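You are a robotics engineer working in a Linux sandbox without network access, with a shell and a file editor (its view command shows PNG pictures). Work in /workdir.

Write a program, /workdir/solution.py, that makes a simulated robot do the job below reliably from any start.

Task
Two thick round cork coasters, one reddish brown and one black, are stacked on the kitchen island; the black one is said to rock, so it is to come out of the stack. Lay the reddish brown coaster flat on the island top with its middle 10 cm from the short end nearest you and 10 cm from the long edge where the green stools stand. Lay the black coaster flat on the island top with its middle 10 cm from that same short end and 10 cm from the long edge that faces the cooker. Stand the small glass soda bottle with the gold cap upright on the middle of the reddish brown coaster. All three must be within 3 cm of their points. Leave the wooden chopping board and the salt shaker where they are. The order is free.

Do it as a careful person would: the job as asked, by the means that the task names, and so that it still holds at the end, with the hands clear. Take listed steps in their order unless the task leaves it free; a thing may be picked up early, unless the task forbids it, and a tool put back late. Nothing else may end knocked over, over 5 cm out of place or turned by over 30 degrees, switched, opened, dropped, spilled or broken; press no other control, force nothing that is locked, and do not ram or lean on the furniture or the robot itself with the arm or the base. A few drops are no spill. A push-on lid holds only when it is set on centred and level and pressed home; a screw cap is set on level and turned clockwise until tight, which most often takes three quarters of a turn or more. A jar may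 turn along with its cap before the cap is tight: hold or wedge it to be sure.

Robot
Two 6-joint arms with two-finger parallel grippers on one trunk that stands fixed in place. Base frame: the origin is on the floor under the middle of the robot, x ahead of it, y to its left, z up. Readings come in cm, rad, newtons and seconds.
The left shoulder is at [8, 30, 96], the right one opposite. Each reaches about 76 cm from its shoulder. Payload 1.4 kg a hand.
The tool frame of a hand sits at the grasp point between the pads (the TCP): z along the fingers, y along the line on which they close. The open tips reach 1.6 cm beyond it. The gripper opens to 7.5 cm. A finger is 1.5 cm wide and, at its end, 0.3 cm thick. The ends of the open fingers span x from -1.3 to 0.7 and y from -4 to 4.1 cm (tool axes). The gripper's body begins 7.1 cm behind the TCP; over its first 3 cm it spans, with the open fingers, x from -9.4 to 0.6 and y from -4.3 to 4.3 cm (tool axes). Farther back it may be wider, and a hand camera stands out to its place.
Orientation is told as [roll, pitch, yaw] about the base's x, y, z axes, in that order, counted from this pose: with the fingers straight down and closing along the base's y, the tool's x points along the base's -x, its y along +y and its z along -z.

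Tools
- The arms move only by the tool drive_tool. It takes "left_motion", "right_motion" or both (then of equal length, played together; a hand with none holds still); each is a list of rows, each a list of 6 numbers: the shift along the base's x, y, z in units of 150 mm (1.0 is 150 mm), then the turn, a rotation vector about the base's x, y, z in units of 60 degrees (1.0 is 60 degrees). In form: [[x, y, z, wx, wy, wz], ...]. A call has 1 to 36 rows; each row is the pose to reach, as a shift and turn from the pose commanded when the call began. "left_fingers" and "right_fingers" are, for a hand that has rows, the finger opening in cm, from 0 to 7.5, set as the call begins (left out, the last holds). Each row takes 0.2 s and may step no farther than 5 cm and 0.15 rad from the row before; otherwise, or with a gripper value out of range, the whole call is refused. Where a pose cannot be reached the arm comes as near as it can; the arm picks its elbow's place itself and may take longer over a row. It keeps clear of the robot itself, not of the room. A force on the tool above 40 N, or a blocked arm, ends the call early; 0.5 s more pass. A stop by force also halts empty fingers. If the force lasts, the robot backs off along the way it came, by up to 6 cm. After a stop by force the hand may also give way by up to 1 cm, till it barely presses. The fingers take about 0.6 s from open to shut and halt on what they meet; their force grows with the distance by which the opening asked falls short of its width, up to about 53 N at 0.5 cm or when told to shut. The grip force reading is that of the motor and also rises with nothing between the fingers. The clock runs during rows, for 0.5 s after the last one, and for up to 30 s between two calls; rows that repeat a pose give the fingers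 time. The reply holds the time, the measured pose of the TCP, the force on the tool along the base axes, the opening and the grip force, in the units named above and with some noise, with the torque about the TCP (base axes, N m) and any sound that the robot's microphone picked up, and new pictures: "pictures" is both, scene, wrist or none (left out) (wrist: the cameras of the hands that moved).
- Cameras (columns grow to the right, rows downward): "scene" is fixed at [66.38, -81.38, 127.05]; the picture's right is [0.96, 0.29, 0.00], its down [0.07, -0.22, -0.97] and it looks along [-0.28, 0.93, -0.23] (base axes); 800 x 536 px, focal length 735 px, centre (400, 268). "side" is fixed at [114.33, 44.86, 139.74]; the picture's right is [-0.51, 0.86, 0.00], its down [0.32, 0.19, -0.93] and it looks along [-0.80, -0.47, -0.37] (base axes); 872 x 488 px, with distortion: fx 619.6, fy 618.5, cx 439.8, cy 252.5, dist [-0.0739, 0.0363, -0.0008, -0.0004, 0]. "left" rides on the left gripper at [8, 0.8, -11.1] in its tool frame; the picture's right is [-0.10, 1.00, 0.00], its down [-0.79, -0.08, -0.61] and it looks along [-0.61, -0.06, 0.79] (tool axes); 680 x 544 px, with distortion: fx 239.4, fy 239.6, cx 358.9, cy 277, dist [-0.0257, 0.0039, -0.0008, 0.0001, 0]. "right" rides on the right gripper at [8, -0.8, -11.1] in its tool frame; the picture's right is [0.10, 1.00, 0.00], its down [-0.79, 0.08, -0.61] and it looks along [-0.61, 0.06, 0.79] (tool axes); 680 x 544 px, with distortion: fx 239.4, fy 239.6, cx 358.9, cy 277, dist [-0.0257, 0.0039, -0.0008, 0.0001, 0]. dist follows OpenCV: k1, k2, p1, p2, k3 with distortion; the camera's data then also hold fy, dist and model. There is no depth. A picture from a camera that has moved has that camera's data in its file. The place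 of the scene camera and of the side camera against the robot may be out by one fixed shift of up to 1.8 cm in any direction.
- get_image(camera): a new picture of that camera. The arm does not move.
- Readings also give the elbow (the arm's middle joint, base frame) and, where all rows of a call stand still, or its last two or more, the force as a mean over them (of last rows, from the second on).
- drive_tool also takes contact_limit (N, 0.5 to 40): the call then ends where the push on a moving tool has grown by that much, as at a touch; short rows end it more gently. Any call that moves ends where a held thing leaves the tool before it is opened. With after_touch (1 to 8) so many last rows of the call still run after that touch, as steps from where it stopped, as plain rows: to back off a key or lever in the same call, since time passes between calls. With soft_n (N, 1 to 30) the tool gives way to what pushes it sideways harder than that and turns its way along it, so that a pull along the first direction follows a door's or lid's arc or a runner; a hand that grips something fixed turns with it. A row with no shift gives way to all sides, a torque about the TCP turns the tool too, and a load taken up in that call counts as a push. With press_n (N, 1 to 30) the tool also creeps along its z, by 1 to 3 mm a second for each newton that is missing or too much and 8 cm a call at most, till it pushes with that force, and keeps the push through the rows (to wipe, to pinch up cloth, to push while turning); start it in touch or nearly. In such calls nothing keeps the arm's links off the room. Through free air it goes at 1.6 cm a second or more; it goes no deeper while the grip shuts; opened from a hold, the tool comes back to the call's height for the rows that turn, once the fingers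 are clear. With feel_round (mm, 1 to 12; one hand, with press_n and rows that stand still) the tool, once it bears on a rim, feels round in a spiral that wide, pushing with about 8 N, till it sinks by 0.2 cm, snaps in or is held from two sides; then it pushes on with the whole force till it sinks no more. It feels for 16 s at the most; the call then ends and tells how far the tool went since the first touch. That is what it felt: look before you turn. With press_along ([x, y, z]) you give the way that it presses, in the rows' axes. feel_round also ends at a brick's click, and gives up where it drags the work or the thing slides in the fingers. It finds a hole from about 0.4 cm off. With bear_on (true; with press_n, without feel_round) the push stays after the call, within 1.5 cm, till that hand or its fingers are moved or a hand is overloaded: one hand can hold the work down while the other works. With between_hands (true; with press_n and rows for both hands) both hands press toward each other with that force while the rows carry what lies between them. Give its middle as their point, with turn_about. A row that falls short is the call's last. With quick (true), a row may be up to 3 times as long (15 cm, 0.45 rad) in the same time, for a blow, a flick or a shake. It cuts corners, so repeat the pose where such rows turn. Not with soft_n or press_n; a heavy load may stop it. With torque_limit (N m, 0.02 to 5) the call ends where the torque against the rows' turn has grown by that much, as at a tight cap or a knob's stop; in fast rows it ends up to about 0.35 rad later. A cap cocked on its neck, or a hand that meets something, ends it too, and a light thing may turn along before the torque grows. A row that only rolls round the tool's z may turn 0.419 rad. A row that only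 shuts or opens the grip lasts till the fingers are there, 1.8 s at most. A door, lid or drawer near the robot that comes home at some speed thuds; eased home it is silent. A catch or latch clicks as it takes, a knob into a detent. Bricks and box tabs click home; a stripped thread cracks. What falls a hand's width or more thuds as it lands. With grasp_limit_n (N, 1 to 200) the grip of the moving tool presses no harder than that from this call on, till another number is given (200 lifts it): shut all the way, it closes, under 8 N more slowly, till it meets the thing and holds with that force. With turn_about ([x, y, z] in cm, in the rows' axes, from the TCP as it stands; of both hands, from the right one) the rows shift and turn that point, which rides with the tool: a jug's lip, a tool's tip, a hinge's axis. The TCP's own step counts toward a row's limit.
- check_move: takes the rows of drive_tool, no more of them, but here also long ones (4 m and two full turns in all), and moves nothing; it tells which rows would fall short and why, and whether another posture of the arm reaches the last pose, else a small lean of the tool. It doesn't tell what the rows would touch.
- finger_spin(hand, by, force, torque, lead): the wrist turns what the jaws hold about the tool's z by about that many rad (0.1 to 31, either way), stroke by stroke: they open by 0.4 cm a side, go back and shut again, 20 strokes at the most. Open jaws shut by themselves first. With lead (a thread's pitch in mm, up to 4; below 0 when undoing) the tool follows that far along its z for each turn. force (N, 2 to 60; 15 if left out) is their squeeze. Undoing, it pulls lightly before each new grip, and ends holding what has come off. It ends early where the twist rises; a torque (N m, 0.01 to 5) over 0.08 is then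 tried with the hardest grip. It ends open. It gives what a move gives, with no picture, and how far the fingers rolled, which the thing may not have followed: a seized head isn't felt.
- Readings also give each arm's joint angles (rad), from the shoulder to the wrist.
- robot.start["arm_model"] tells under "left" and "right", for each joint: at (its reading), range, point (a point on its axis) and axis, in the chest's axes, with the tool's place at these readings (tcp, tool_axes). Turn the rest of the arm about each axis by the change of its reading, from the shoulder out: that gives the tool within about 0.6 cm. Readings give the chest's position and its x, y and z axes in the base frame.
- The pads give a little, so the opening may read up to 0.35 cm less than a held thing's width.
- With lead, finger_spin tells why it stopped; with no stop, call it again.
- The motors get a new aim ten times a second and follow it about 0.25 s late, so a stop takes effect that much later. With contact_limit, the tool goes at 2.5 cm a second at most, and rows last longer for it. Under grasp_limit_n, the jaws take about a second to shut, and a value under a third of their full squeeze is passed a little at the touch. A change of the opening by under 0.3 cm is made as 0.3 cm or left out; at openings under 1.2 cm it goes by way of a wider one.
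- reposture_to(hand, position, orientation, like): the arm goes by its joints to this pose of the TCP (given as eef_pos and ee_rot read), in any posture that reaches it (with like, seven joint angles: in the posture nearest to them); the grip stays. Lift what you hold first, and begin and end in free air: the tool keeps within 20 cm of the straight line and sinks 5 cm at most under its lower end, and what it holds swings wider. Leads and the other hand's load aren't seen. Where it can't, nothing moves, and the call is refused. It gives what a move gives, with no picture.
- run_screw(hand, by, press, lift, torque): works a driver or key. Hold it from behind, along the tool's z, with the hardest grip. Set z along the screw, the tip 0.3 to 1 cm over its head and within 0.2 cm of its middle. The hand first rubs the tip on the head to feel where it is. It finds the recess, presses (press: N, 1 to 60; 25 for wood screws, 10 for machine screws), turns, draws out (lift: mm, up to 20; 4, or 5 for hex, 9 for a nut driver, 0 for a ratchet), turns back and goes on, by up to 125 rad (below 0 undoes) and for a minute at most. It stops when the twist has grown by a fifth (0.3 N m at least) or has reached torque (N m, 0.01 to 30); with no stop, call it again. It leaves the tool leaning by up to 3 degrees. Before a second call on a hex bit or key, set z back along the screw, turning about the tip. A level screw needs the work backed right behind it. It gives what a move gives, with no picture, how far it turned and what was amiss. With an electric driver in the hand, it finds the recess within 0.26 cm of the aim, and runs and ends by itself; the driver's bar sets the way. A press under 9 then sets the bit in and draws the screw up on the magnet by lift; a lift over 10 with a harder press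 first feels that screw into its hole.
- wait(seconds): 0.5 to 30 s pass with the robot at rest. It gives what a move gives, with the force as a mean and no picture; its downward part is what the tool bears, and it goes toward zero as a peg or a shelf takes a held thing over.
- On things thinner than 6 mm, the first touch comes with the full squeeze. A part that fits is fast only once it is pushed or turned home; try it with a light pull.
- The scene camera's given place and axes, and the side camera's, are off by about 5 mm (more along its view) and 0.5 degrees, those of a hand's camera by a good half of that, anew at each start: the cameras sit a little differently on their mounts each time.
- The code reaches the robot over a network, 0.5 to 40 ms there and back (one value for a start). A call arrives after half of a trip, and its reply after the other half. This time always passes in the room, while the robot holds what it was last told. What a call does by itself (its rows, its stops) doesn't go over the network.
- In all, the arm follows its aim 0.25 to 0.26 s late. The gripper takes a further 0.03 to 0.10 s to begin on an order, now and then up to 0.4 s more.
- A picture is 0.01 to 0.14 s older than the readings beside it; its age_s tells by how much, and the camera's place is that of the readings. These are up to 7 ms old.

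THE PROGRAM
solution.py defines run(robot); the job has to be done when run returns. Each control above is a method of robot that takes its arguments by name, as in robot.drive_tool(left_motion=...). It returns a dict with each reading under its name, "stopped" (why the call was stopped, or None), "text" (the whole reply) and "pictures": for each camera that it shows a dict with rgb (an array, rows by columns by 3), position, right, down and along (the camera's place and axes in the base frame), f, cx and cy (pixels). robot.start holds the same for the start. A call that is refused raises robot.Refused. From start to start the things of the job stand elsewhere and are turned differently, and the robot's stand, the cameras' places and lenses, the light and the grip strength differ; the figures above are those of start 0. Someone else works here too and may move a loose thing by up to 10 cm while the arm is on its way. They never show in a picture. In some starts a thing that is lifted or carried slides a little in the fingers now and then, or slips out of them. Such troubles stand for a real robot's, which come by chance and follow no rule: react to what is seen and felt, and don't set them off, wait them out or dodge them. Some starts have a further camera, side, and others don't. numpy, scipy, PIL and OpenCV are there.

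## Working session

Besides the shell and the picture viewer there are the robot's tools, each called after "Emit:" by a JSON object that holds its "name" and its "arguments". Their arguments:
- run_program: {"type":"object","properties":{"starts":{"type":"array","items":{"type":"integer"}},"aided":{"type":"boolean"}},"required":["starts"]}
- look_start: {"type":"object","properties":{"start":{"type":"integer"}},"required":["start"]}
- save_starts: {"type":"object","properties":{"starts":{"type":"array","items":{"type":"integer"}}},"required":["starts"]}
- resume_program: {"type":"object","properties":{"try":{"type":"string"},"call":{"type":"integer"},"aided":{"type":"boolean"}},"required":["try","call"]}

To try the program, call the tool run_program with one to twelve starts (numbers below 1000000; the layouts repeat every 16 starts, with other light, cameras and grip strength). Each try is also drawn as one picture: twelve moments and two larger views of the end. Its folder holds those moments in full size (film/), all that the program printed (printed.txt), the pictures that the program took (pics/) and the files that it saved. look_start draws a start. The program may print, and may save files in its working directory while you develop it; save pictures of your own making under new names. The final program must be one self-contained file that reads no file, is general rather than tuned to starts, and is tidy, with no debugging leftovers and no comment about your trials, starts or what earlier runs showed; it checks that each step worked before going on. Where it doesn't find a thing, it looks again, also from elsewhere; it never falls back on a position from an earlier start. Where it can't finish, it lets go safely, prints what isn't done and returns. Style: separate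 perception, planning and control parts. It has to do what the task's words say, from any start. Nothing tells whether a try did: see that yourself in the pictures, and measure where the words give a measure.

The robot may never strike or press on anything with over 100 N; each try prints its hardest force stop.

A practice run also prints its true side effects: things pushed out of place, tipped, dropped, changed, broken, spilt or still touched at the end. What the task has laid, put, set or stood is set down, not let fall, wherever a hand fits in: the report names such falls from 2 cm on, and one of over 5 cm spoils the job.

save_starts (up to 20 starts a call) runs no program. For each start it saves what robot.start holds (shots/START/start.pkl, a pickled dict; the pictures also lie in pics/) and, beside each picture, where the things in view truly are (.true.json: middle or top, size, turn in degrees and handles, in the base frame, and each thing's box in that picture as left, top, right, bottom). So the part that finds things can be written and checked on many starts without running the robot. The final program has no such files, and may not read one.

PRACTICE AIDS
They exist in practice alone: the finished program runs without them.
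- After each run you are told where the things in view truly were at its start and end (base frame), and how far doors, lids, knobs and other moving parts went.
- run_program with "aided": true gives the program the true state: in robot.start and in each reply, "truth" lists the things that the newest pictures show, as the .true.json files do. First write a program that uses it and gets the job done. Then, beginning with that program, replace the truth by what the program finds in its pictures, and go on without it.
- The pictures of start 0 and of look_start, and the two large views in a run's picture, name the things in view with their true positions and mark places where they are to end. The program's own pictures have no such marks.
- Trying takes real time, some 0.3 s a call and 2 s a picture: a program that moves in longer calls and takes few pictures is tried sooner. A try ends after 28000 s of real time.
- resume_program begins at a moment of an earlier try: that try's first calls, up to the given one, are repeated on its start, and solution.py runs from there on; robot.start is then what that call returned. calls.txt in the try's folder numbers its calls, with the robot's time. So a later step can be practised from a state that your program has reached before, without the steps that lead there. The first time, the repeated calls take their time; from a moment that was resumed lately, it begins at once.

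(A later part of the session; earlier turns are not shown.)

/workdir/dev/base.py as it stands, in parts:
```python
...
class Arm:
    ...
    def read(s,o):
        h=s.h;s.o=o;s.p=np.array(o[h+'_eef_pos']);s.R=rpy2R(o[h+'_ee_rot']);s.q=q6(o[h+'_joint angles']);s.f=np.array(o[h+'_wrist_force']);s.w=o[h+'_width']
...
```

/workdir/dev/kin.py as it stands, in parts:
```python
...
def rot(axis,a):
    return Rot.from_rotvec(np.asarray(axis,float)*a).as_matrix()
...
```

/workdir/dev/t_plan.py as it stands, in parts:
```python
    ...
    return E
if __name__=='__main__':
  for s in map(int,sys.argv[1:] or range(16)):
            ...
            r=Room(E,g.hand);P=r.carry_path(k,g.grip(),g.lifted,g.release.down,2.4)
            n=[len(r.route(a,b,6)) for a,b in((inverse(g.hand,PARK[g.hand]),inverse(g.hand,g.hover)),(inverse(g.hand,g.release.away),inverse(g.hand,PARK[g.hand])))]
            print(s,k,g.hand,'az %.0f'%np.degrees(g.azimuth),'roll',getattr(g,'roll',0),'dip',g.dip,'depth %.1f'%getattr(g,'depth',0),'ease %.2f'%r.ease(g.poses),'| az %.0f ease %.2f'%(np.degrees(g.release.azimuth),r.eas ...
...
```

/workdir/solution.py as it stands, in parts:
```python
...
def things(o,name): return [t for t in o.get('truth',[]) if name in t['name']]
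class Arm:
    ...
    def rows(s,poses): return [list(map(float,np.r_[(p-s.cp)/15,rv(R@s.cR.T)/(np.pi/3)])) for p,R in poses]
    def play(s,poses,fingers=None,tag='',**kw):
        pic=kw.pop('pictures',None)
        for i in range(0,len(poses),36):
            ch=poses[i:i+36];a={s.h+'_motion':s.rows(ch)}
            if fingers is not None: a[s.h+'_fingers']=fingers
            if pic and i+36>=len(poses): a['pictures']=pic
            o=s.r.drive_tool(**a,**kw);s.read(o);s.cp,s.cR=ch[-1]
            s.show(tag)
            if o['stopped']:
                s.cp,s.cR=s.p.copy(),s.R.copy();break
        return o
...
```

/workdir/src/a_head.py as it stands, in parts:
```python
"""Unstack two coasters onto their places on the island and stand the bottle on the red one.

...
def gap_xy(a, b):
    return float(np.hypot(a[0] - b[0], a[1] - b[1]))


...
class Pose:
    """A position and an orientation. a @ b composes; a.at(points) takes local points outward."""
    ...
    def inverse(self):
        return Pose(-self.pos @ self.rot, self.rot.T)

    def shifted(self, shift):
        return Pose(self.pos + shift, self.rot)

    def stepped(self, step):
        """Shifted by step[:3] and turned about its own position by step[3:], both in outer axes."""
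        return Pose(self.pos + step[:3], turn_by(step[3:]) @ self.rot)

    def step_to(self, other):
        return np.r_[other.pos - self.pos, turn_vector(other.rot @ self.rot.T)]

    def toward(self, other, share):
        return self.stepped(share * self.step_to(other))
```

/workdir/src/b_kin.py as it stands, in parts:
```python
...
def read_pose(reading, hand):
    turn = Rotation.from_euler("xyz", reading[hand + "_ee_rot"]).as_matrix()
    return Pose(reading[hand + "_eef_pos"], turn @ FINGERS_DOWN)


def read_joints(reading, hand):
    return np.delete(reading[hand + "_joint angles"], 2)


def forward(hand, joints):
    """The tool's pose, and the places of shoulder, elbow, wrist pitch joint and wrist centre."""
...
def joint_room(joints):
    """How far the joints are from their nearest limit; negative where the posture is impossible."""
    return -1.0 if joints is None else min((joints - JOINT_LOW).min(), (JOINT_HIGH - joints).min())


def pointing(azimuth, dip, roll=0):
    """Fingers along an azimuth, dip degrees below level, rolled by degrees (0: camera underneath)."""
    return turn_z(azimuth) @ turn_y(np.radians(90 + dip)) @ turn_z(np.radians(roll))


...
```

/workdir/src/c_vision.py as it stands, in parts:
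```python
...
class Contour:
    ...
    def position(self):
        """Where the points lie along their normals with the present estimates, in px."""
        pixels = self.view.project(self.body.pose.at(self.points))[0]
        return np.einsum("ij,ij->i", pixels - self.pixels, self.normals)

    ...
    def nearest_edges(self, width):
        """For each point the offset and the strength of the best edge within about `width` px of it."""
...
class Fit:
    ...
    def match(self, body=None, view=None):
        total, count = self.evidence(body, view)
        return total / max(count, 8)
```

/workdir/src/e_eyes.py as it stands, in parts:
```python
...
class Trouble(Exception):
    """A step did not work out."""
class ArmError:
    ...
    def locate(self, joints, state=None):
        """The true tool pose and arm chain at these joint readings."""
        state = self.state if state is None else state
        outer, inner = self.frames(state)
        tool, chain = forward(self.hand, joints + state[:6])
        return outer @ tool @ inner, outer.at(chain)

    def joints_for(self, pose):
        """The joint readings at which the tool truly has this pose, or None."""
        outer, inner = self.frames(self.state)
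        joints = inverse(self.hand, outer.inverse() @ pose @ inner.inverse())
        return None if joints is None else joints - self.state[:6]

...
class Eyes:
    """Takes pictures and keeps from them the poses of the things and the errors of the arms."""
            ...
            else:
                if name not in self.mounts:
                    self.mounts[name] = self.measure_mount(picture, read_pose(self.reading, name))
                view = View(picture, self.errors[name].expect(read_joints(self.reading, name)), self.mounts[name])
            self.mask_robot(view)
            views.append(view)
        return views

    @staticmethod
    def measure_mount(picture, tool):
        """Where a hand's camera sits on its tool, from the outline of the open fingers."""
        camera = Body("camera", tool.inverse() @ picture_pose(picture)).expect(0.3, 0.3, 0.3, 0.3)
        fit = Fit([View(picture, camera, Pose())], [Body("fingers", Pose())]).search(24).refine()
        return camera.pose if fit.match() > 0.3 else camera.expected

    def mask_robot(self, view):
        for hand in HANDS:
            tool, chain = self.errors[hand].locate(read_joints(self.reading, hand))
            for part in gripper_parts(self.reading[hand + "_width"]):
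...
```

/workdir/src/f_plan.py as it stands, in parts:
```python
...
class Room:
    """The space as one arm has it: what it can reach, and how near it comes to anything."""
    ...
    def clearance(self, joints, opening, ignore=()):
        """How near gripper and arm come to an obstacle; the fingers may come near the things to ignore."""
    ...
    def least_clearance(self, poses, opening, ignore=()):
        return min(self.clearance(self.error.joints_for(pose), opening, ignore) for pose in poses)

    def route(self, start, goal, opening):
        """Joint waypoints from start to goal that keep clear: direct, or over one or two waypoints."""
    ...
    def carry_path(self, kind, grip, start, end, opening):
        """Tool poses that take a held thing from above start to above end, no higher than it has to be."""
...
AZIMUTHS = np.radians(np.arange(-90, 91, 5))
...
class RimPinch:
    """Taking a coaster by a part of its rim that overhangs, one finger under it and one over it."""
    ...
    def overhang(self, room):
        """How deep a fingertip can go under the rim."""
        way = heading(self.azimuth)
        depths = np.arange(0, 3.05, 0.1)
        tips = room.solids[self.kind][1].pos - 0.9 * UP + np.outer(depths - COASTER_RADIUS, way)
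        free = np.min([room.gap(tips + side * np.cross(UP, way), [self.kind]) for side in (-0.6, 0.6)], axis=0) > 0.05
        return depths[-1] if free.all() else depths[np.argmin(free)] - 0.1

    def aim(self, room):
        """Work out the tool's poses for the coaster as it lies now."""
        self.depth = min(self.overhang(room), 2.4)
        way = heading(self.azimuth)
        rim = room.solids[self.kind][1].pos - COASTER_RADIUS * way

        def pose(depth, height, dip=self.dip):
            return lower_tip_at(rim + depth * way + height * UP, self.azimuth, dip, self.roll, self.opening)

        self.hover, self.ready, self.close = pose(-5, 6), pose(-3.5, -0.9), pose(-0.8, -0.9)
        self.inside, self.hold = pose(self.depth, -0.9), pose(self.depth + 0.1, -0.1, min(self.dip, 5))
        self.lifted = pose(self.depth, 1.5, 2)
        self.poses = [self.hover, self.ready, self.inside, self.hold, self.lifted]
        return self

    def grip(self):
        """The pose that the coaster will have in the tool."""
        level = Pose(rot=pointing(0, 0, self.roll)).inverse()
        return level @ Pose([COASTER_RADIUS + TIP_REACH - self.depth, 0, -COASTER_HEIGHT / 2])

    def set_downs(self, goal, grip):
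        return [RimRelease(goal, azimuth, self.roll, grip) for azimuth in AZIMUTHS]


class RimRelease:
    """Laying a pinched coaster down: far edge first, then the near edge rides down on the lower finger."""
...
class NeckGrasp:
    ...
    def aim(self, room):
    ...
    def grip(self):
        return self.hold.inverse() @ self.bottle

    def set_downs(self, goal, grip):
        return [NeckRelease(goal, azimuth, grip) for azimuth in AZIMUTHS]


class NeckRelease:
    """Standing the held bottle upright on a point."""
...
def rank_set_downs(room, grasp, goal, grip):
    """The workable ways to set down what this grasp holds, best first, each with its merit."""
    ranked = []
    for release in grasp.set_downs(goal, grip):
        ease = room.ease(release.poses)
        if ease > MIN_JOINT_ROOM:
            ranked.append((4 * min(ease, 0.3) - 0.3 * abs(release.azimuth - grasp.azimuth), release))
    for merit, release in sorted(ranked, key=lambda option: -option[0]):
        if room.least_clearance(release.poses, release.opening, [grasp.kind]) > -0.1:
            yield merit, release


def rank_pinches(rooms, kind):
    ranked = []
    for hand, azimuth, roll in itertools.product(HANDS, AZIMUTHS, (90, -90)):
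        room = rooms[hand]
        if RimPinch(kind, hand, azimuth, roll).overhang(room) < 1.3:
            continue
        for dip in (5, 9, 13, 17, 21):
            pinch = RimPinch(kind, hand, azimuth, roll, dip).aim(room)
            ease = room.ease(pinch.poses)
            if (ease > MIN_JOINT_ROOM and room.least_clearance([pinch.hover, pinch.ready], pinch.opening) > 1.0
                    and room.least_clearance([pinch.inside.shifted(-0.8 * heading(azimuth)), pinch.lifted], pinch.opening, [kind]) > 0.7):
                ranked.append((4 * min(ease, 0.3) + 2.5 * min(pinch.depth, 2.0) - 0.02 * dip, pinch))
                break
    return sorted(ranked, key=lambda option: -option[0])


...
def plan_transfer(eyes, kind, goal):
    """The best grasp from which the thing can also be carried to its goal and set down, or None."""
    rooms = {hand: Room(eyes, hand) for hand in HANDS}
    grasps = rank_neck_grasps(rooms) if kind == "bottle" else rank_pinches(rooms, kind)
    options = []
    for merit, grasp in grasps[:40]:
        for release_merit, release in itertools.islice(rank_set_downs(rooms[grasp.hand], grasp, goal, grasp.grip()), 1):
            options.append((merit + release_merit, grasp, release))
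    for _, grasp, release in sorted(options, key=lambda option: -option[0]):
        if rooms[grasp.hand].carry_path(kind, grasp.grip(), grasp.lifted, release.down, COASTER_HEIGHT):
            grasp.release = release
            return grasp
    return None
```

```bash
cd /workdir/dev && python3 - <<'E'
import re
s=open('t_plan.py').read()
s=s.replace("n=[len(r.route(a,b,6)) for a,b in","n=[rt(r,a,b) for a,b in").replace("if __name__","""def rt(r,a,b):
    try: return len(r.route(a,b,6))
    except Trouble: return 'X %.1f %.1f'%(r.clearance(a,6),r.clearance(b,6))
if __name__""")
open('t_plan.py','w').write(s)
E
python3 t_plan.py
```

```text
0 red left az -55 roll -90 dip 17 depth 1.9 ease 0.37 | az -55 ease 0.30 z 97.4..100.3 [1, 1] 1.1s
0 black left az -20 roll 90 dip 5 depth 2.3 ease 0.34 | az -35 ease 0.62 z 96.1..97.4 [1, 'X -0.1 20.5'] 2.2s
0 bottle left az -40 roll 0 dip 10 depth 0.0 ease 0.63 | az -40 ease 0.70 z 105.8..107.8 [1, 1] 0.8s
1 red left az -45 roll -90 dip 5 depth 1.8 ease 0.43 | az -45 ease 0.34 z 97.0..100.4 [1, 1] 1.1s
1 black left az -25 roll 90 dip 17 depth 2.0 ease 0.39 | az -25 ease 0.69 z 96.1..97.6 [1, 'X 1.0 20.5'] 1.7s
1 bottle left az -20 roll 0 dip 10 depth 0.0 ease 0.51 | az -20 ease 0.60 z 105.8..107.8 [1, 1] 0.7s
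2 red left az -55 roll -90 dip 17 depth 1.9 ease 0.36 | az -55 ease 0.30 z 97.4..100.3 [1, 1] 1.1s
2 black left az -20 roll 90 dip 5 depth 2.3 ease 0.34 | az -35 ease 0.62 z 96.1..97.4 [1, 'X -0.1 20.5'] 2.2s
2 bottle left az -45 roll 0 dip 10 depth 0.0 ease 0.57 | az -45 ease 0.57 z 106.2..107.8 [1, 1] 1.0s
3 red left az -55 roll 90 dip 5 depth 1.9 ease 0.31 | az -10 ease 0.31 z 99.0..104.1 [1, 1] 1.2s
3 black right az -5 roll -90 dip 5 depth 2.4 ease 0.37 | az -10 ease 0.34 z 96.3..97.9 [1, 1] 1.5s
3 bottle left az -50 roll 0 dip 10 depth 0.0 ease 0.52 | az -50 ease 0.49 z 107.8..107.8 [1, 1] 1.0s
4 red left az -45 roll -90 dip 5 depth 1.8 ease 0.51 | az -45 ease 0.34 z 96.7..100.2 [1, 1] 1.1s
4 black left az -25 roll 90 dip 17 depth 2.0 ease 0.50 | az -25 ease 0.69 z 96.1..97.7 [1, 'X 1.0 20.5'] 1.7s
4 bottle left az -25 roll 0 dip 10 depth 0.0 ease 0.56 | az -25 ease 0.63 z 105.8..107.8 [1, 1] 0.8s
5 red left az -55 roll -90 dip 17 depth 1.9 ease 0.52 | az -55 ease 0.30 z 96.4..100.2 [1, 1] 1.1s
5 black right az -20 roll -90 dip 17 depth 2.3 ease 0.36 | az -25 ease 0.37 z 96.1..97.7 [1, 1] 1.4s
5 bottle left az -40 roll 0 dip 10 depth 0.0 ease 0.66 | az -40 ease 0.70 z 105.8..107.8 [1, 1] 0.8s
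6 red left az -45 roll -90 dip 5 depth 1.8 ease 0.29 | az -45 ease 0.34 z 98.9..100.5 [1, 1] 1.1s
6 black left az -10 roll 90 dip 9 depth 2.4 ease 0.34 | az -20 ease 0.58 z 96.0..97.5 [1, 'X 0.7 20.5'] 1.7s
6 bottle left az -40 roll 0 dip 10 depth 0.0 ease 0.59 | az -40 ease 0.52 z 105.8..107.8 [1, 1] 0.9s
7 red left az -55 roll -90 dip 17 depth 1.9 ease 0.34 | az -40 ease 0.31 z 97.4..100.3 [1, 1] 1.0s
7 black left az -5 roll 90 dip 5 depth 2.4 ease 0.32 | az -10 ease 0.52 z 96.3..97.9 [1, 'X 1.4 20.5'] 1.7s
7 bottle left az -35 roll 0 dip 10 depth 0.0 ease 0.52 | az -35 ease 0.47 z 105.8..107.8 [1, 1] 1.0s
8 red left az -40 roll -90 dip 5 depth 1.8 ease 0.40 | az -40 ease 0.34 z 96.6..100.1 [1, 1] 1.1s
8 black left az -25 roll 90 dip 17 depth 2.0 ease 0.40 | az -25 ease 0.69 z 96.1..97.7 [1, 4] 1.6s
8 bottle left az -25 roll 0 dip 10 depth 0.0 ease 0.64 | az -25 ease 0.51 z 105.8..107.8 [1, 1] 0.8s
9 red left az -40 roll -90 dip 5 depth 1.8 ease 0.33 | az -30 ease 0.36 z 97.0..100.2 [1, 1] 1.0s
9 black left az -5 roll 90 dip 17 depth 2.4 ease 0.31 | az -5 ease 0.46 z 96.0..98.0 [1, 'X 2.3 20.5'] 1.7s
9 bottle left az -25 roll 0 dip 10 depth 0.0 ease 0.62 | az -25 ease 0.55 z 105.8..107.8 [1, 1] 0.8s
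10 red left az -40 roll -90 dip 5 depth 1.8 ease 0.35 | az -40 ease 0.34 z 96.7..100.3 [1, 1] 1.1s
10 black left az -25 roll 90 dip 17 depth 2.0 ease 0.36 | az -25 ease 0.69 z 96.1..97.6 [1, 4] 1.6s
10 bottle left az -40 roll 0 dip 10 depth 0.0 ease 0.60 | az -40 ease 0.45 z 105.8..107.8 [1, 1] 1.0s
11 red left az -55 roll -90 dip 17 depth 1.9 ease 0.33 | az -45 ease 0.34 z 97.4..100.3 [1, 1] 1.1s
11 black left az -15 roll 90 dip 5 depth 2.4 ease 0.31 | az -20 ease 0.58 z 96.0..97.7 [1, 'X 0.7 20.5'] 1.6s
11 bottle left az -40 roll 0 dip 10 depth 0.0 ease 0.54 | az -40 ease 0.52 z 106.2..107.8 [1, 1] 1.0s
12 red left az -40 roll -90 dip 5 depth 1.8 ease 0.46 | az -40 ease 0.30 z 96.7..100.3 [1, 1] 1.0s
12 black left az -25 roll 90 dip 17 depth 2.0 ease 0.40 | az -25 ease 0.68 z 96.1..97.6 [1, 1] 1.4s
12 bottle left az -35 roll 0 dip 10 depth 0.0 ease 0.56 | az -35 ease 0.47 z 105.8..107.8 [1, 1] 1.0s
13 red left az -10 roll 90 dip 5 depth 2.0 ease 0.51 | az -5 ease 0.35 z 96.9..100.4 [1, 1] 1.9s
13 black right az 20 roll 90 dip 17 depth 2.0 ease 0.41 | az 20 ease 0.61 z 96.1..97.6 [1, 1] 1.0s
13 bottle left az -25 roll 0 dip 10 depth 0.0 ease 0.59 | az -25 ease 0.50 z 105.8..107.8 [1, 1] 1.1s
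14 red left az -45 roll -90 dip 5 depth 1.8 ease 0.41 | az -45 ease 0.34 z 97.0..100.4 [1, 1] 1.1s
14 black left az -25 roll 90 dip 17 depth 2.0 ease 0.38 | az -25 ease 0.69 z 96.1..97.6 [1, 'X 1.0 20.5'] 1.7s
14 bottle left az -20 roll 0 dip 3 depth 0.0 ease 0.57 | az -20 ease 0.48 z 105.8..107.8 [1, 1] 0.6s
15 red left az -45 roll -90 dip 5 depth 1.8 ease 0.48 | az -45 ease 0.34 z 96.7..100.3 [1, 1] 1.1s
15 black left az -25 roll 90 dip 17 depth 2.0 ease 0.44 | az -25 ease 0.69 z 96.1..97.6 [1, 'X 1.0 20.5'] 1.7s
15 bottle left az -20 roll 0 dip 3 depth 0.0 ease 0.55 | az -20 ease 0.48 z 105.8..107.8 [1, 1] 0.6s
```

```bash
cd /workdir && python3 - <<'E'
p='src/f_plan.py';s=open(p).read()
s=s.replace("pose(self.depth + 0.1, -0.1, min(self.dip, 5))","pose(self.depth + 0.1, -0.1, max(self.dip - 7, 5))")
s=s.replace("        if RimPinch(kind, hand, azimuth, roll).overhang(room) < 1.3:\n","        overhang = RimPinch(kind, hand, azimuth, roll).overhang(room)\n        if overhang < 1.3:\n")
s=s.replace("2.5 * min(pinch.depth, 2.0) - 0.02 * dip","2.0 * min(overhang, 2.0) + 0.5 * overhang - 0.03 * dip")
s=s.replace("            options.append((merit + release_merit, grasp, release))","            across = abs(goal[1] - ARM_BASE[grasp.hand][1])\n            options.append((merit + release_merit - 0.02 * across, grasp, release))")
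s=s.replace("grasps[:40]","grasps[:70]")
s=s.replace('''    for merit, release in sorted(ranked, key=lambda option: -option[0]):
        if room.least_clearance(release.poses, release.opening, [grasp.kind]) > -0.1:
''','''    for merit, release in sorted(ranked, key=lambda option: -option[0]):
        if (room.least_clearance(release.poses[:-1], release.opening, [grasp.kind]) > -0.1
                and room.least_clearance([release.away], release.opening, [grasp.kind]) > 2.5):
''')
open(p,'w').write(s)
E
cat > src/g_ctrl.py <<'E'
# ----------------------------------------------------------------------------------------------
# Control: one arm
# ----------------------------------------------------------------------------------------------
ROWS_PER_CALL = 36
ROW_UNITS = np.repeat([15.0, np.pi / 3], 3)
BRISK, CALM, SLOW = 3.5, 1.5, 0.6  # cm a row
TURN_PER_CM = 0.04


class Arm:
    """Moves one arm to true poses. Each call is reckoned from the readings, so it also makes up for sag."""

    def __init__(self, robot, eyes, hand):
        self.robot, self.eyes, self.hand = robot, eyes, hand
        self.error = eyes.errors[hand]
        self.load, self.grip = None, None

    @property
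    def joints(self):
        return read_joints(self.eyes.reading, self.hand)

    @property
    def tool(self):
        return self.error.locate(self.joints)[0]

    @property
    def opening(self):
        return self.eyes.reading[self.hand + "_width"]

    def play(self, poses, opening=None, **options):
        """Send poses, given as the motors read them, as rows."""
        origin = forward(self.hand, self.joints)[0]
        if opening is not None:
            options[self.hand + "_fingers"] = opening
        for first in range(0, len(poses), ROWS_PER_CALL):
            batch = poses[first:first + ROWS_PER_CALL]
            options[self.hand + "_motion"] = [(origin.step_to(pose) / ROW_UNITS).tolist() for pose in batch]
            try:
                self.eyes.reading = self.robot.drive_tool(**options)
            except self.robot.Refused as refusal:
                raise Trouble(f"the {self.hand} arm refused a move: {refusal}") from refusal
            origin = batch[-1]
            if self.eyes.reading["stopped"]:
                raise Trouble(f"the {self.hand} arm stopped: {self.eyes.reading['stopped']}")

    def follow(self, waypoints, pace, **options):
        """Go through joint waypoints in rows no longer than the pace."""
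        here = self.joints
        poses, length = [forward(self.hand, here)[0]], 0.0
        previous = poses[0]
        for target in waypoints:
            for joints in np.linspace(here, target, int(np.abs(target - here).max() / 0.002) + 2)[1:]:
                pose = forward(self.hand, joints)[0]
                turn = np.linalg.norm(pose.rot - previous.rot) / np.sqrt(2)
                length += max(np.linalg.norm(pose.pos - previous.pos), turn / TURN_PER_CM)
                previous = pose
                if length > pace - 0.15:
                    poses.append(pose)
                    length = 0.0
            here = target
        self.play(poses[1:] + [previous] * 2, **options)

    def move(self, *targets, pace=SLOW, **options):
        """Go along straight lines through true tool poses."""
        waypoints = []
        for start, end in zip((self.tool, *targets), targets):
            step = start.step_to(end)
            count = int(max(np.linalg.norm(step[:3]), np.linalg.norm(step[3:]) / 0.05)) + 1
            waypoints += [self.error.joints_for(start.toward(end, (k + 1) / count)) for k in range(count)]
        if any(joint_room(joints) < -0.15 for joints in waypoints):
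            raise Trouble(f"the {self.hand} arm can't reach a pose")
        self.follow([np.clip(joints, JOINT_LOW - 0.02, JOINT_HIGH + 0.02) for joints in waypoints], pace, **options)

    def reach(self, target, pace=SLOW, tolerance=0.25):
        """Go to a pose, and make up for what friction leaves of the way."""
        for _ in range(3):
            self.move(target, pace=pace)
            miss = self.tool.step_to(target)
            if np.linalg.norm(miss[:3]) < tolerance and np.linalg.norm(miss[3:]) < 0.1 * tolerance:
                return
        if np.linalg.norm(miss[:3]) > tolerance + 1.0:
            raise Trouble(f"the {self.hand} arm is held up")

    def travel(self, target, opening=None):
        """Go to a pose through free air, the hand empty."""
        goal = self.error.joints_for(target)
        if joint_room(goal) < 0:
            raise Trouble(f"the {self.hand} arm can't reach a pose")
        self.follow(Room(self.eyes, self.hand).route(self.joints, goal, FULL_OPEN), BRISK, opening=opening)

    def set_fingers(self, opening, **options):
        self.play([forward(self.hand, self.joints)[0]] * 4, opening, **options)

    def look(self, *more):
        """Look with this hand's camera, the scene camera and any more; with a load, see how it sits."""
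        if self.load:
            self.eyes.things[self.load].pose = self.tool @ self.grip
        self.eyes.look(self.hand, "scene", *more, loose=self.load)
        if self.load:
            self.grip = self.tool.inverse() @ self.eyes.things[self.load].pose


# ----------------------------------------------------------------------------------------------
# Control: the job
# ----------------------------------------------------------------------------------------------
# Where the hands wait and look from: x, distance from the middle, z, and degrees inward and down.
LOOKOUTS = [(33, 25, 117, 20, 52), (33, 30, 123, 18, 42), (28, 30, 112, 10, 55), (40, 20, 125, 15, 55),
            (40, 36, 118, 40, 45), (30, 18, 122, -5, 50)]
HELD_WIDTH = {"red": (1.9, 3.1), "black": (1.9, 3.1), "bottle": (1.6, 3.6)}
NAMES = {"red": "the reddish brown coaster", "black": "the black coaster", "bottle": "the bottle"}
CLOSE_ENOUGH = 1.8


def lookout(hand, index):
    x, out, z, inward, dip = LOOKOUTS[index]
    return Pose([x, -MIRROR[hand] * out, z], pointing(MIRROR[hand] * np.radians(inward), dip))


class Job:
    def __init__(self, robot):
        self.eyes = Eyes(robot)
        self.things = self.eyes.things
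        self.arms = {hand: Arm(robot, self.eyes, hand) for hand in HANDS}

    def goal(self, kind):
        if kind == "bottle":
            return self.things["red"].pos + COASTER_HEIGHT * UP
        side = self.eyes.stool_side * (1 if kind == "red" else -1)
        return self.things["island"].pose.at([GOAL_INSET - ISLAND_LENGTH / 2, side * (ISLAND_WIDTH / 2 - GOAL_INSET), 0])

    def in_place(self, kind):
        if not {"island", "red", kind} <= set(self.things):
            return False
        body, goal = self.things[kind], self.goal(kind)
        return gap_xy(body.pos, goal) < CLOSE_ENOUGH and abs(body.pos[2] - goal[2]) < 0.8 and body.tilt < 5

    def survey(self):
        """Raise the hands and look from one place after another until everything is found."""
        for arm in self.arms.values():
            arm.move(arm.tool.shifted(max(0.0, 102 - arm.tool.pos[2]) * UP), pace=BRISK, opening=FULL_OPEN)
        for index in range(len(LOOKOUTS)):
            for arm in self.arms.values():
                arm.travel(lookout(arm.hand, index))
            self.eyes.survey()
            if index >= 1 and {"board", *JOB_THINGS} <= set(self.things):
                return
        raise Trouble("not everything was found")

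    def reaim(self, arm, grasp):
        """Look, and aim the grasp at its thing as it is now."""
        before = self.things[grasp.kind].pos
        arm.look()
        if grasp.kind not in self.things or np.linalg.norm(self.things[grasp.kind].pos - before) > 2.0:
            raise Trouble(f"{NAMES[grasp.kind]} has moved")
        grasp.aim(Room(self.eyes, arm.hand))

    def check_hold(self, arm):
        low, high = HELD_WIDTH[arm.load]
        if not low < arm.opening < high:
            raise Trouble(f"{NAMES[arm.load]} is not in the fingers")

    def pick_up(self, arm, grasp):
        arm.travel(grasp.hover, grasp.opening)
        self.reaim(arm, grasp)
        arm.move(grasp.hover, grasp.ready, pace=CALM)
        self.reaim(arm, grasp)
        if grasp.kind == "bottle":
            arm.reach(grasp.hold.toward(grasp.ready, 0.3))
            arm.reach(grasp.hold)
        else:
            arm.reach(grasp.close)
            arm.reach(grasp.inside)
            arm.move(grasp.hold)
        arm.set_fingers(0.0)
        arm.load, arm.grip = grasp.kind, grasp.grip()
        self.check_hold(arm)
        arm.reach(grasp.lifted, tolerance=0.6)
        self.check_hold(arm)
        arm.look()

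    def plan_release(self, arm, grasp, goal):
        """A way to set the load down as it now sits in the fingers, and the path there."""
        room = Room(self.eyes, arm.hand)
        for _, release in itertools.islice(rank_set_downs(room, grasp, goal, arm.grip), 8):
            path = room.carry_path(arm.load, arm.grip, arm.tool, release.down, arm.opening)
            if path:
                return release, path
        raise Trouble(f"there is no way to set {NAMES[arm.load]} down")

    def transfer(self, grasp, goal):
        arm = self.arms[grasp.hand]
        self.pick_up(arm, grasp)
        release, path = self.plan_release(arm, grasp, goal)
        arm.move(*path, pace=CALM)
        self.check_hold(arm)
        arm.look()
        release = grasp.set_down(goal, release.azimuth, arm.grip)
        arm.reach(release.down.shifted(1.0 * UP), tolerance=0.5)
        arm.move(release.down.shifted(-0.3 * UP))
        if grasp.kind != "bottle":
            arm.move(release.down)
        arm.set_fingers(release.opening)
        arm.load = None
        self.things[grasp.kind].pose = Pose(goal)
        if grasp.kind != "bottle":
            arm.reach(release.tipped, tolerance=0.4)
        arm.move(release.out)
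        arm.move(release.away, pace=CALM)

    def run(self):
        self.survey()
        for kind in JOB_THINGS:
            grasp = plan_transfer(self.eyes, kind, self.goal(kind))
            self.transfer(grasp, self.goal(kind))
            self.arms[grasp.hand].travel(lookout(grasp.hand, 1), FULL_OPEN)
            self.eyes.look(*self.eyes.cameras)


def run(robot):
    Job(robot).run()
E
python3 - <<'E'
p='/workdir/src/f_plan.py';s=open(p).read()
s=s.replace('''    def set_downs(self, goal, grip):
        return [RimRelease(goal, azimuth, self.roll, grip) for azimuth in AZIMUTHS]''','''    def set_down(self, goal, azimuth, grip):
        return RimRelease(goal, azimuth, self.roll, grip)''')
s=s.replace('''    def set_downs(self, goal, grip):
        return [NeckRelease(goal, azimuth, grip) for azimuth in AZIMUTHS]''','''    @staticmethod
    def set_down(goal, azimuth, grip):
        return NeckRelease(goal, azimuth, grip)''')
s=s.replace("    for release in grasp.set_downs(goal, grip):\n","    for azimuth in AZIMUTHS:\n        release = grasp.set_down(goal, azimuth, grip)\n")
open(p,'w').write(s)
E
cat > dev/wrap.py <<'E'


# ---- dev logging wrapper (not part of the final program) ----
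import pickle as _pk, time as _tm, traceback as _tb, inspect as _in, os as _os
np.set_printoptions(precision=1,suppress=True,linewidth=200)
_OUT=open('log.txt','w');_LOG=[];_ST={}
def _say(*a): print(*a,file=_OUT,flush=True)
def _where():
    fr=[f for f in _in.stack(0)[2:] if not f.function.startswith('_') and f.function not in('play','follow','run','<module>','drive_tool')]
    return '<'.join(f.function for f in fr[:4])
def _truth(o):
    r=[]
    for t in o.get('truth',[]):
        if 'centre' in t and any(k in t['name'] for k in('trivet','bottle')): r.append(f"{t['name'][:4]}{t['centre']}t{t['tilt']}")
    return ' '.join(r)
class _Robot:
    def __init__(s,r): s.r=r;s.start=r.start;s.Refused=r.Refused;s.n=0
    def drive_tool(s,**k):
        h='left' if 'left_motion' in k else 'right';a=_ST['job'].arms[h];rows=k[h+'_motion'];p0=forward(h,a.joints)[0]
        o=s.r.drive_tool(**k);s.n+=1;T=a.error.locate(read_joints(o,h))[0];e=p0.stepped(np.array(rows[-1])*ROW_UNITS).step_to(read_pose(o,h))
        _say(f"#{s.n} {o['t']:.0f} {h[0]} {_where()} n{len(rows)} p{T.pos} dip{-np.degrees(np.arcsin(T.rot[2,2])):.0f} e{e[:3]}{np.degrees(np.linalg.norm(e[3:])):.1f} f{np.array(o[h+'_wrist_force']).round(0)} w{o[h+'_width']}",o['stopped'] or '',*[l for l in o['text'].split('\n') if 'sound' in l.lower() or 'thud' in l or 'short' in l])
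        return o
    def wait(s,**k):
        s.n+=1;s.last=s.r.wait(**k);return s.last
    def get_image(s,camera):
        s.n+=1;o=s.r.get_image(camera=camera);_ST.setdefault('pics',{}).update(o['pictures']);_ST.setdefault('tr',set()).update(_truth(o).replace(' cork','|cork').replace(' ambe','|ambe').split('|'));return o
    def __getattr__(s,k): return getattr(s.r,k)
_polish=Eyes.polish
def _pol(s,views,*a,**k):
    before=[v.carrier.expected for v in views];f=_polish(s,views,*a,**k)
    vs=' '.join(f"{v.carrier.kind}:{f.match(view=v):.2f}"+(f"({np.linalg.norm(b.step_to(v.carrier.pose)[:3]):.1f},{np.degrees(np.linalg.norm(b.step_to(v.carrier.pose)[3:])):.1f})" if v.carrier.kind in HANDS else '') for v,b in zip(views,before))
    _say(f"L{len(_LOG)} {vs} |",' '.join(f"{k}{b.pos}t{b.tilt:.0f}m{f.match(b):.2f}" for k,b in s.things.items() if k in JOB_THINGS),'| TRUE',*sorted(_ST.pop('tr',[])))
    pics=_ST.pop('pics',{});dots={}
    for c in f.contours:
        t,w=c.nearest_edges(2.);p=c.position();dots.setdefault(c.view.carrier.kind,[]).append(np.c_[c.pixels+c.normals*p[:,None],(np.abs(t-p)<2)&(w>.25)])
    _LOG.append(dict(reading={k:v for k,v in s.reading.items() if k!='pictures'},pics={n:{**c,'rgb':cv2.imencode('.png',c['rgb'])[1]} for n,c in pics.items()},dots={k:np.vstack(v) for k,v in dots.items()},things={k:(b.pos,b.pose.rot) for k,b in s.things.items()},cams={v.carrier.kind:(v.carrier.pose.pos,v.carrier.pose.rot,v.mount.pos,v.mount.rot) for v in views},where=_where(),call=_ST['robot'].n))
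    return f
Eyes.polish=_pol
_ti=Trouble.__init__
def _tr(s,*a): _ti(s,*a);_say('TROUBLE',*a)
Trouble.__init__=_tr
_ji=Job.__init__
def _j(s,r): _ji(s,r);_ST['job']=s
Job.__init__=_j
_pt=plan_transfer
def plan_transfer(*a,**k):
    g=_pt(*a,**k);_say('PLAN',a[1],a[2],g and {k:(round(float(np.degrees(v) if k=='azimuth' else v),1) if not isinstance(v,str) else v) for k,v in vars(g).items() if k in('hand','azimuth','roll','dip','depth')});return g
_run=run
def run(robot):
    _ST['robot']=_Robot(robot);t=_tm.time()
    try: _run(_ST['robot'])
    except Exception: _say(_tb.format_exc());print('CRASH',_tb.format_exc()[-300:])
    finally: _say('real %.0f'%(_tm.time()-t));_pk.dump(_LOG,open('log.pkl','wb'))
E
cat > dev/build.sh <<'E'
#!/bin/bash
# build.sh [dev [extra.py]] : concatenates src into solution.py
cd /workdir
if [ "$1" = dev ]; then cat src/[a-y]_*.py $2 dev/wrap.py > solution.py; else cat src/[a-y]_*.py > solution.py; fi
python3 -m py_compile solution.py && rm -rf __pycache__ && wc -l solution.py
E
chmod +x dev/build.sh; dev/build.sh dev; cd dev; python3 t_plan.py | grep -E "black|NONE|X"
```

```text
1518 solution.py
0 black right az 0 roll -90 dip 5 depth 2.4 ease 0.28 | az -25 ease 0.37 z 96.5..97.7 [1, 1] 1.4s
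1 black right az 0 roll -90 dip 17 depth 2.4 ease 0.51 | az -15 ease 0.33 z 96.0..97.8 [1, 1] 1.5s
2 black right az 0 roll -90 dip 5 depth 2.4 ease 0.28 | az -25 ease 0.37 z 96.5..97.7 [1, 1] 1.4s
3 black right az 0 roll -90 dip 5 depth 2.4 ease 0.33 | az -10 ease 0.34 z 96.3..97.9 [1, 1] 1.5s
4 black right az 0 roll -90 dip 17 depth 2.4 ease 0.52 | az -15 ease 0.33 z 96.0..97.8 [1, 1] 1.5s
5 black right az 0 roll -90 dip 17 depth 2.4 ease 0.44 | az -25 ease 0.37 z 96.0..97.7 [1, 1] 1.5s
6 black right az 0 roll -90 dip 9 depth 2.4 ease 0.36 | az -15 ease 0.33 z 96.0..97.7 [1, 1] 1.7s
7 black right az 5 roll -90 dip 5 depth 2.4 ease 0.32 | az -5 ease 0.30 z 96.3..97.9 [1, 1] 1.5s
8 black right az 0 roll -90 dip 17 depth 2.4 ease 0.52 | az -25 ease 0.35 z 96.0..97.8 [1, 1] 1.4s
9 black right az 0 roll -90 dip 17 depth 2.4 ease 0.46 | az 0 ease 0.37 z 96.3..98.0 [1, 1] 1.5s
10 black right az 0 roll -90 dip 17 depth 2.4 ease 0.49 | az -25 ease 0.35 z 96.0..97.7 [1, 1] 1.4s
11 black right az 5 roll -90 dip 5 depth 2.4 ease 0.32 | az -15 ease 0.33 z 96.0..97.9 [1, 1] 1.5s
12 black right az 0 roll -90 dip 17 depth 2.4 ease 0.53 | az -5 ease 0.30 z 96.0..97.9 [1, 1] 1.6s
13 black right az 40 roll 90 dip 17 depth 2.4 ease 0.51 | az 40 ease 0.59 z 96.0..97.8 [1, 1] 1.1s
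14 black right az 0 roll -90 dip 17 depth 2.4 ease 0.50 | az -15 ease 0.33 z 96.0..97.8 [1, 1] 1.6s
15 black right az 0 roll -90 dip 17 depth 2.4 ease 0.52 | az -15 ease 0.33 z 96.0..97.9 [1, 1] 1.5s
```

Emit:
{"name": "run_program", "arguments": {"starts": [1,0], "aided": true}}

```text
start 1: the program ran to its end; ended at 169 s after 120 calls; force stops 0; side effects: none; picture: runs/007_start1/film.png
truly, at the start (base frame, cm): cork trivet middle [57.6, -0.7, 96.4], turned -180.0 degrees; island top top [101.0, -0.5, 90.0], turned 0.0 degrees; cork trivet middle [58.6, -2.4, 94.0], turned -180.0 degrees; amber soda bottle middle [78.1, 28.8, 98.2], turned -12.0 degrees; right stool seat middle [65.9, 25.8, 74.7], slid to 13.5 (shut 0.0, open 14.0)
truly, at the end (base frame, cm): cork trivet middle [47.8, 24.6, 91.2], turned 178.0 degrees; island top top [101.0, -0.5, 90.0], turned 0.0 degrees; cork trivet middle [48.4, -24.8, 91.2], turned 159.0 degrees; amber soda bottle middle [47.3, 25.1, 100.7], turned -13.0 degrees
truly, parts that move: right stool seat slides from 0 (shut) to 140 (open) mm: 135 at the start, 135 to 135 on the way, 135 at the end

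start 0: the program ran to its end; ended at 144 s after 104 calls; force stops 0; side effects: mixer bottle is still touched; picture: runs/007_start0/film.png
truly, at the start (base frame, cm): cork trivet middle [46.0, -5.7, 96.4], turned -180.0 degrees; island top top [101.0, -5.5, 90.0], turned 0.0 degrees; cork trivet middle [47.0, -7.4, 94.0], turned -180.0 degrees; amber soda bottle middle [74.5, 13.6, 98.2], turned -2.0 degrees; chopping board middle [57.5, -5.7, 91.4], turned 180.0 degrees; right stool seat middle [65.9, 20.8, 74.7], slid to 13.5 (shut 0.0, open 14.0)
truly, at the end (base frame, cm): cork trivet middle [48.1, 19.2, 91.2], turned -179.0 degrees; island top top [101.0, -5.5, 90.0], turned 0.0 degrees; cork trivet middle [47.8, -30.8, 91.2], turned 157.0 degrees; amber soda bottle middle [73.1, 13.5, 98.4], turned -3.0 degrees; salt shaker middle [81.5, -5.0, 94.4], turned 180.0 degrees; chopping board middle [57.5, -5.7, 91.4], turned -180.0 degrees; right stool seat middle [65.9, 20.8, 74.7], slid to 13.5 (shut 0.0, open 14.0)
truly, parts that move: right stool seat slides from 0 (shut) to 140 (open) mm: 135 at the start, 135 to 135 on the way, 135 at the end
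CRASH )
    ~~~~~~~~~~~~^^^^^^^^^^^^
  File "solution.py", line 1422, in pick_up
    arm.reach(grasp.lifted, tolerance=0.6)
    ~~~~~~~~~^^^^^^^^^^^^^^^^^^^^^^^^^^^^^
  File "solution.py", line 1327, in reach
    raise Trouble(f"the {self.hand} arm is held up")
<run_path>.Trouble: the left arm is held up
```

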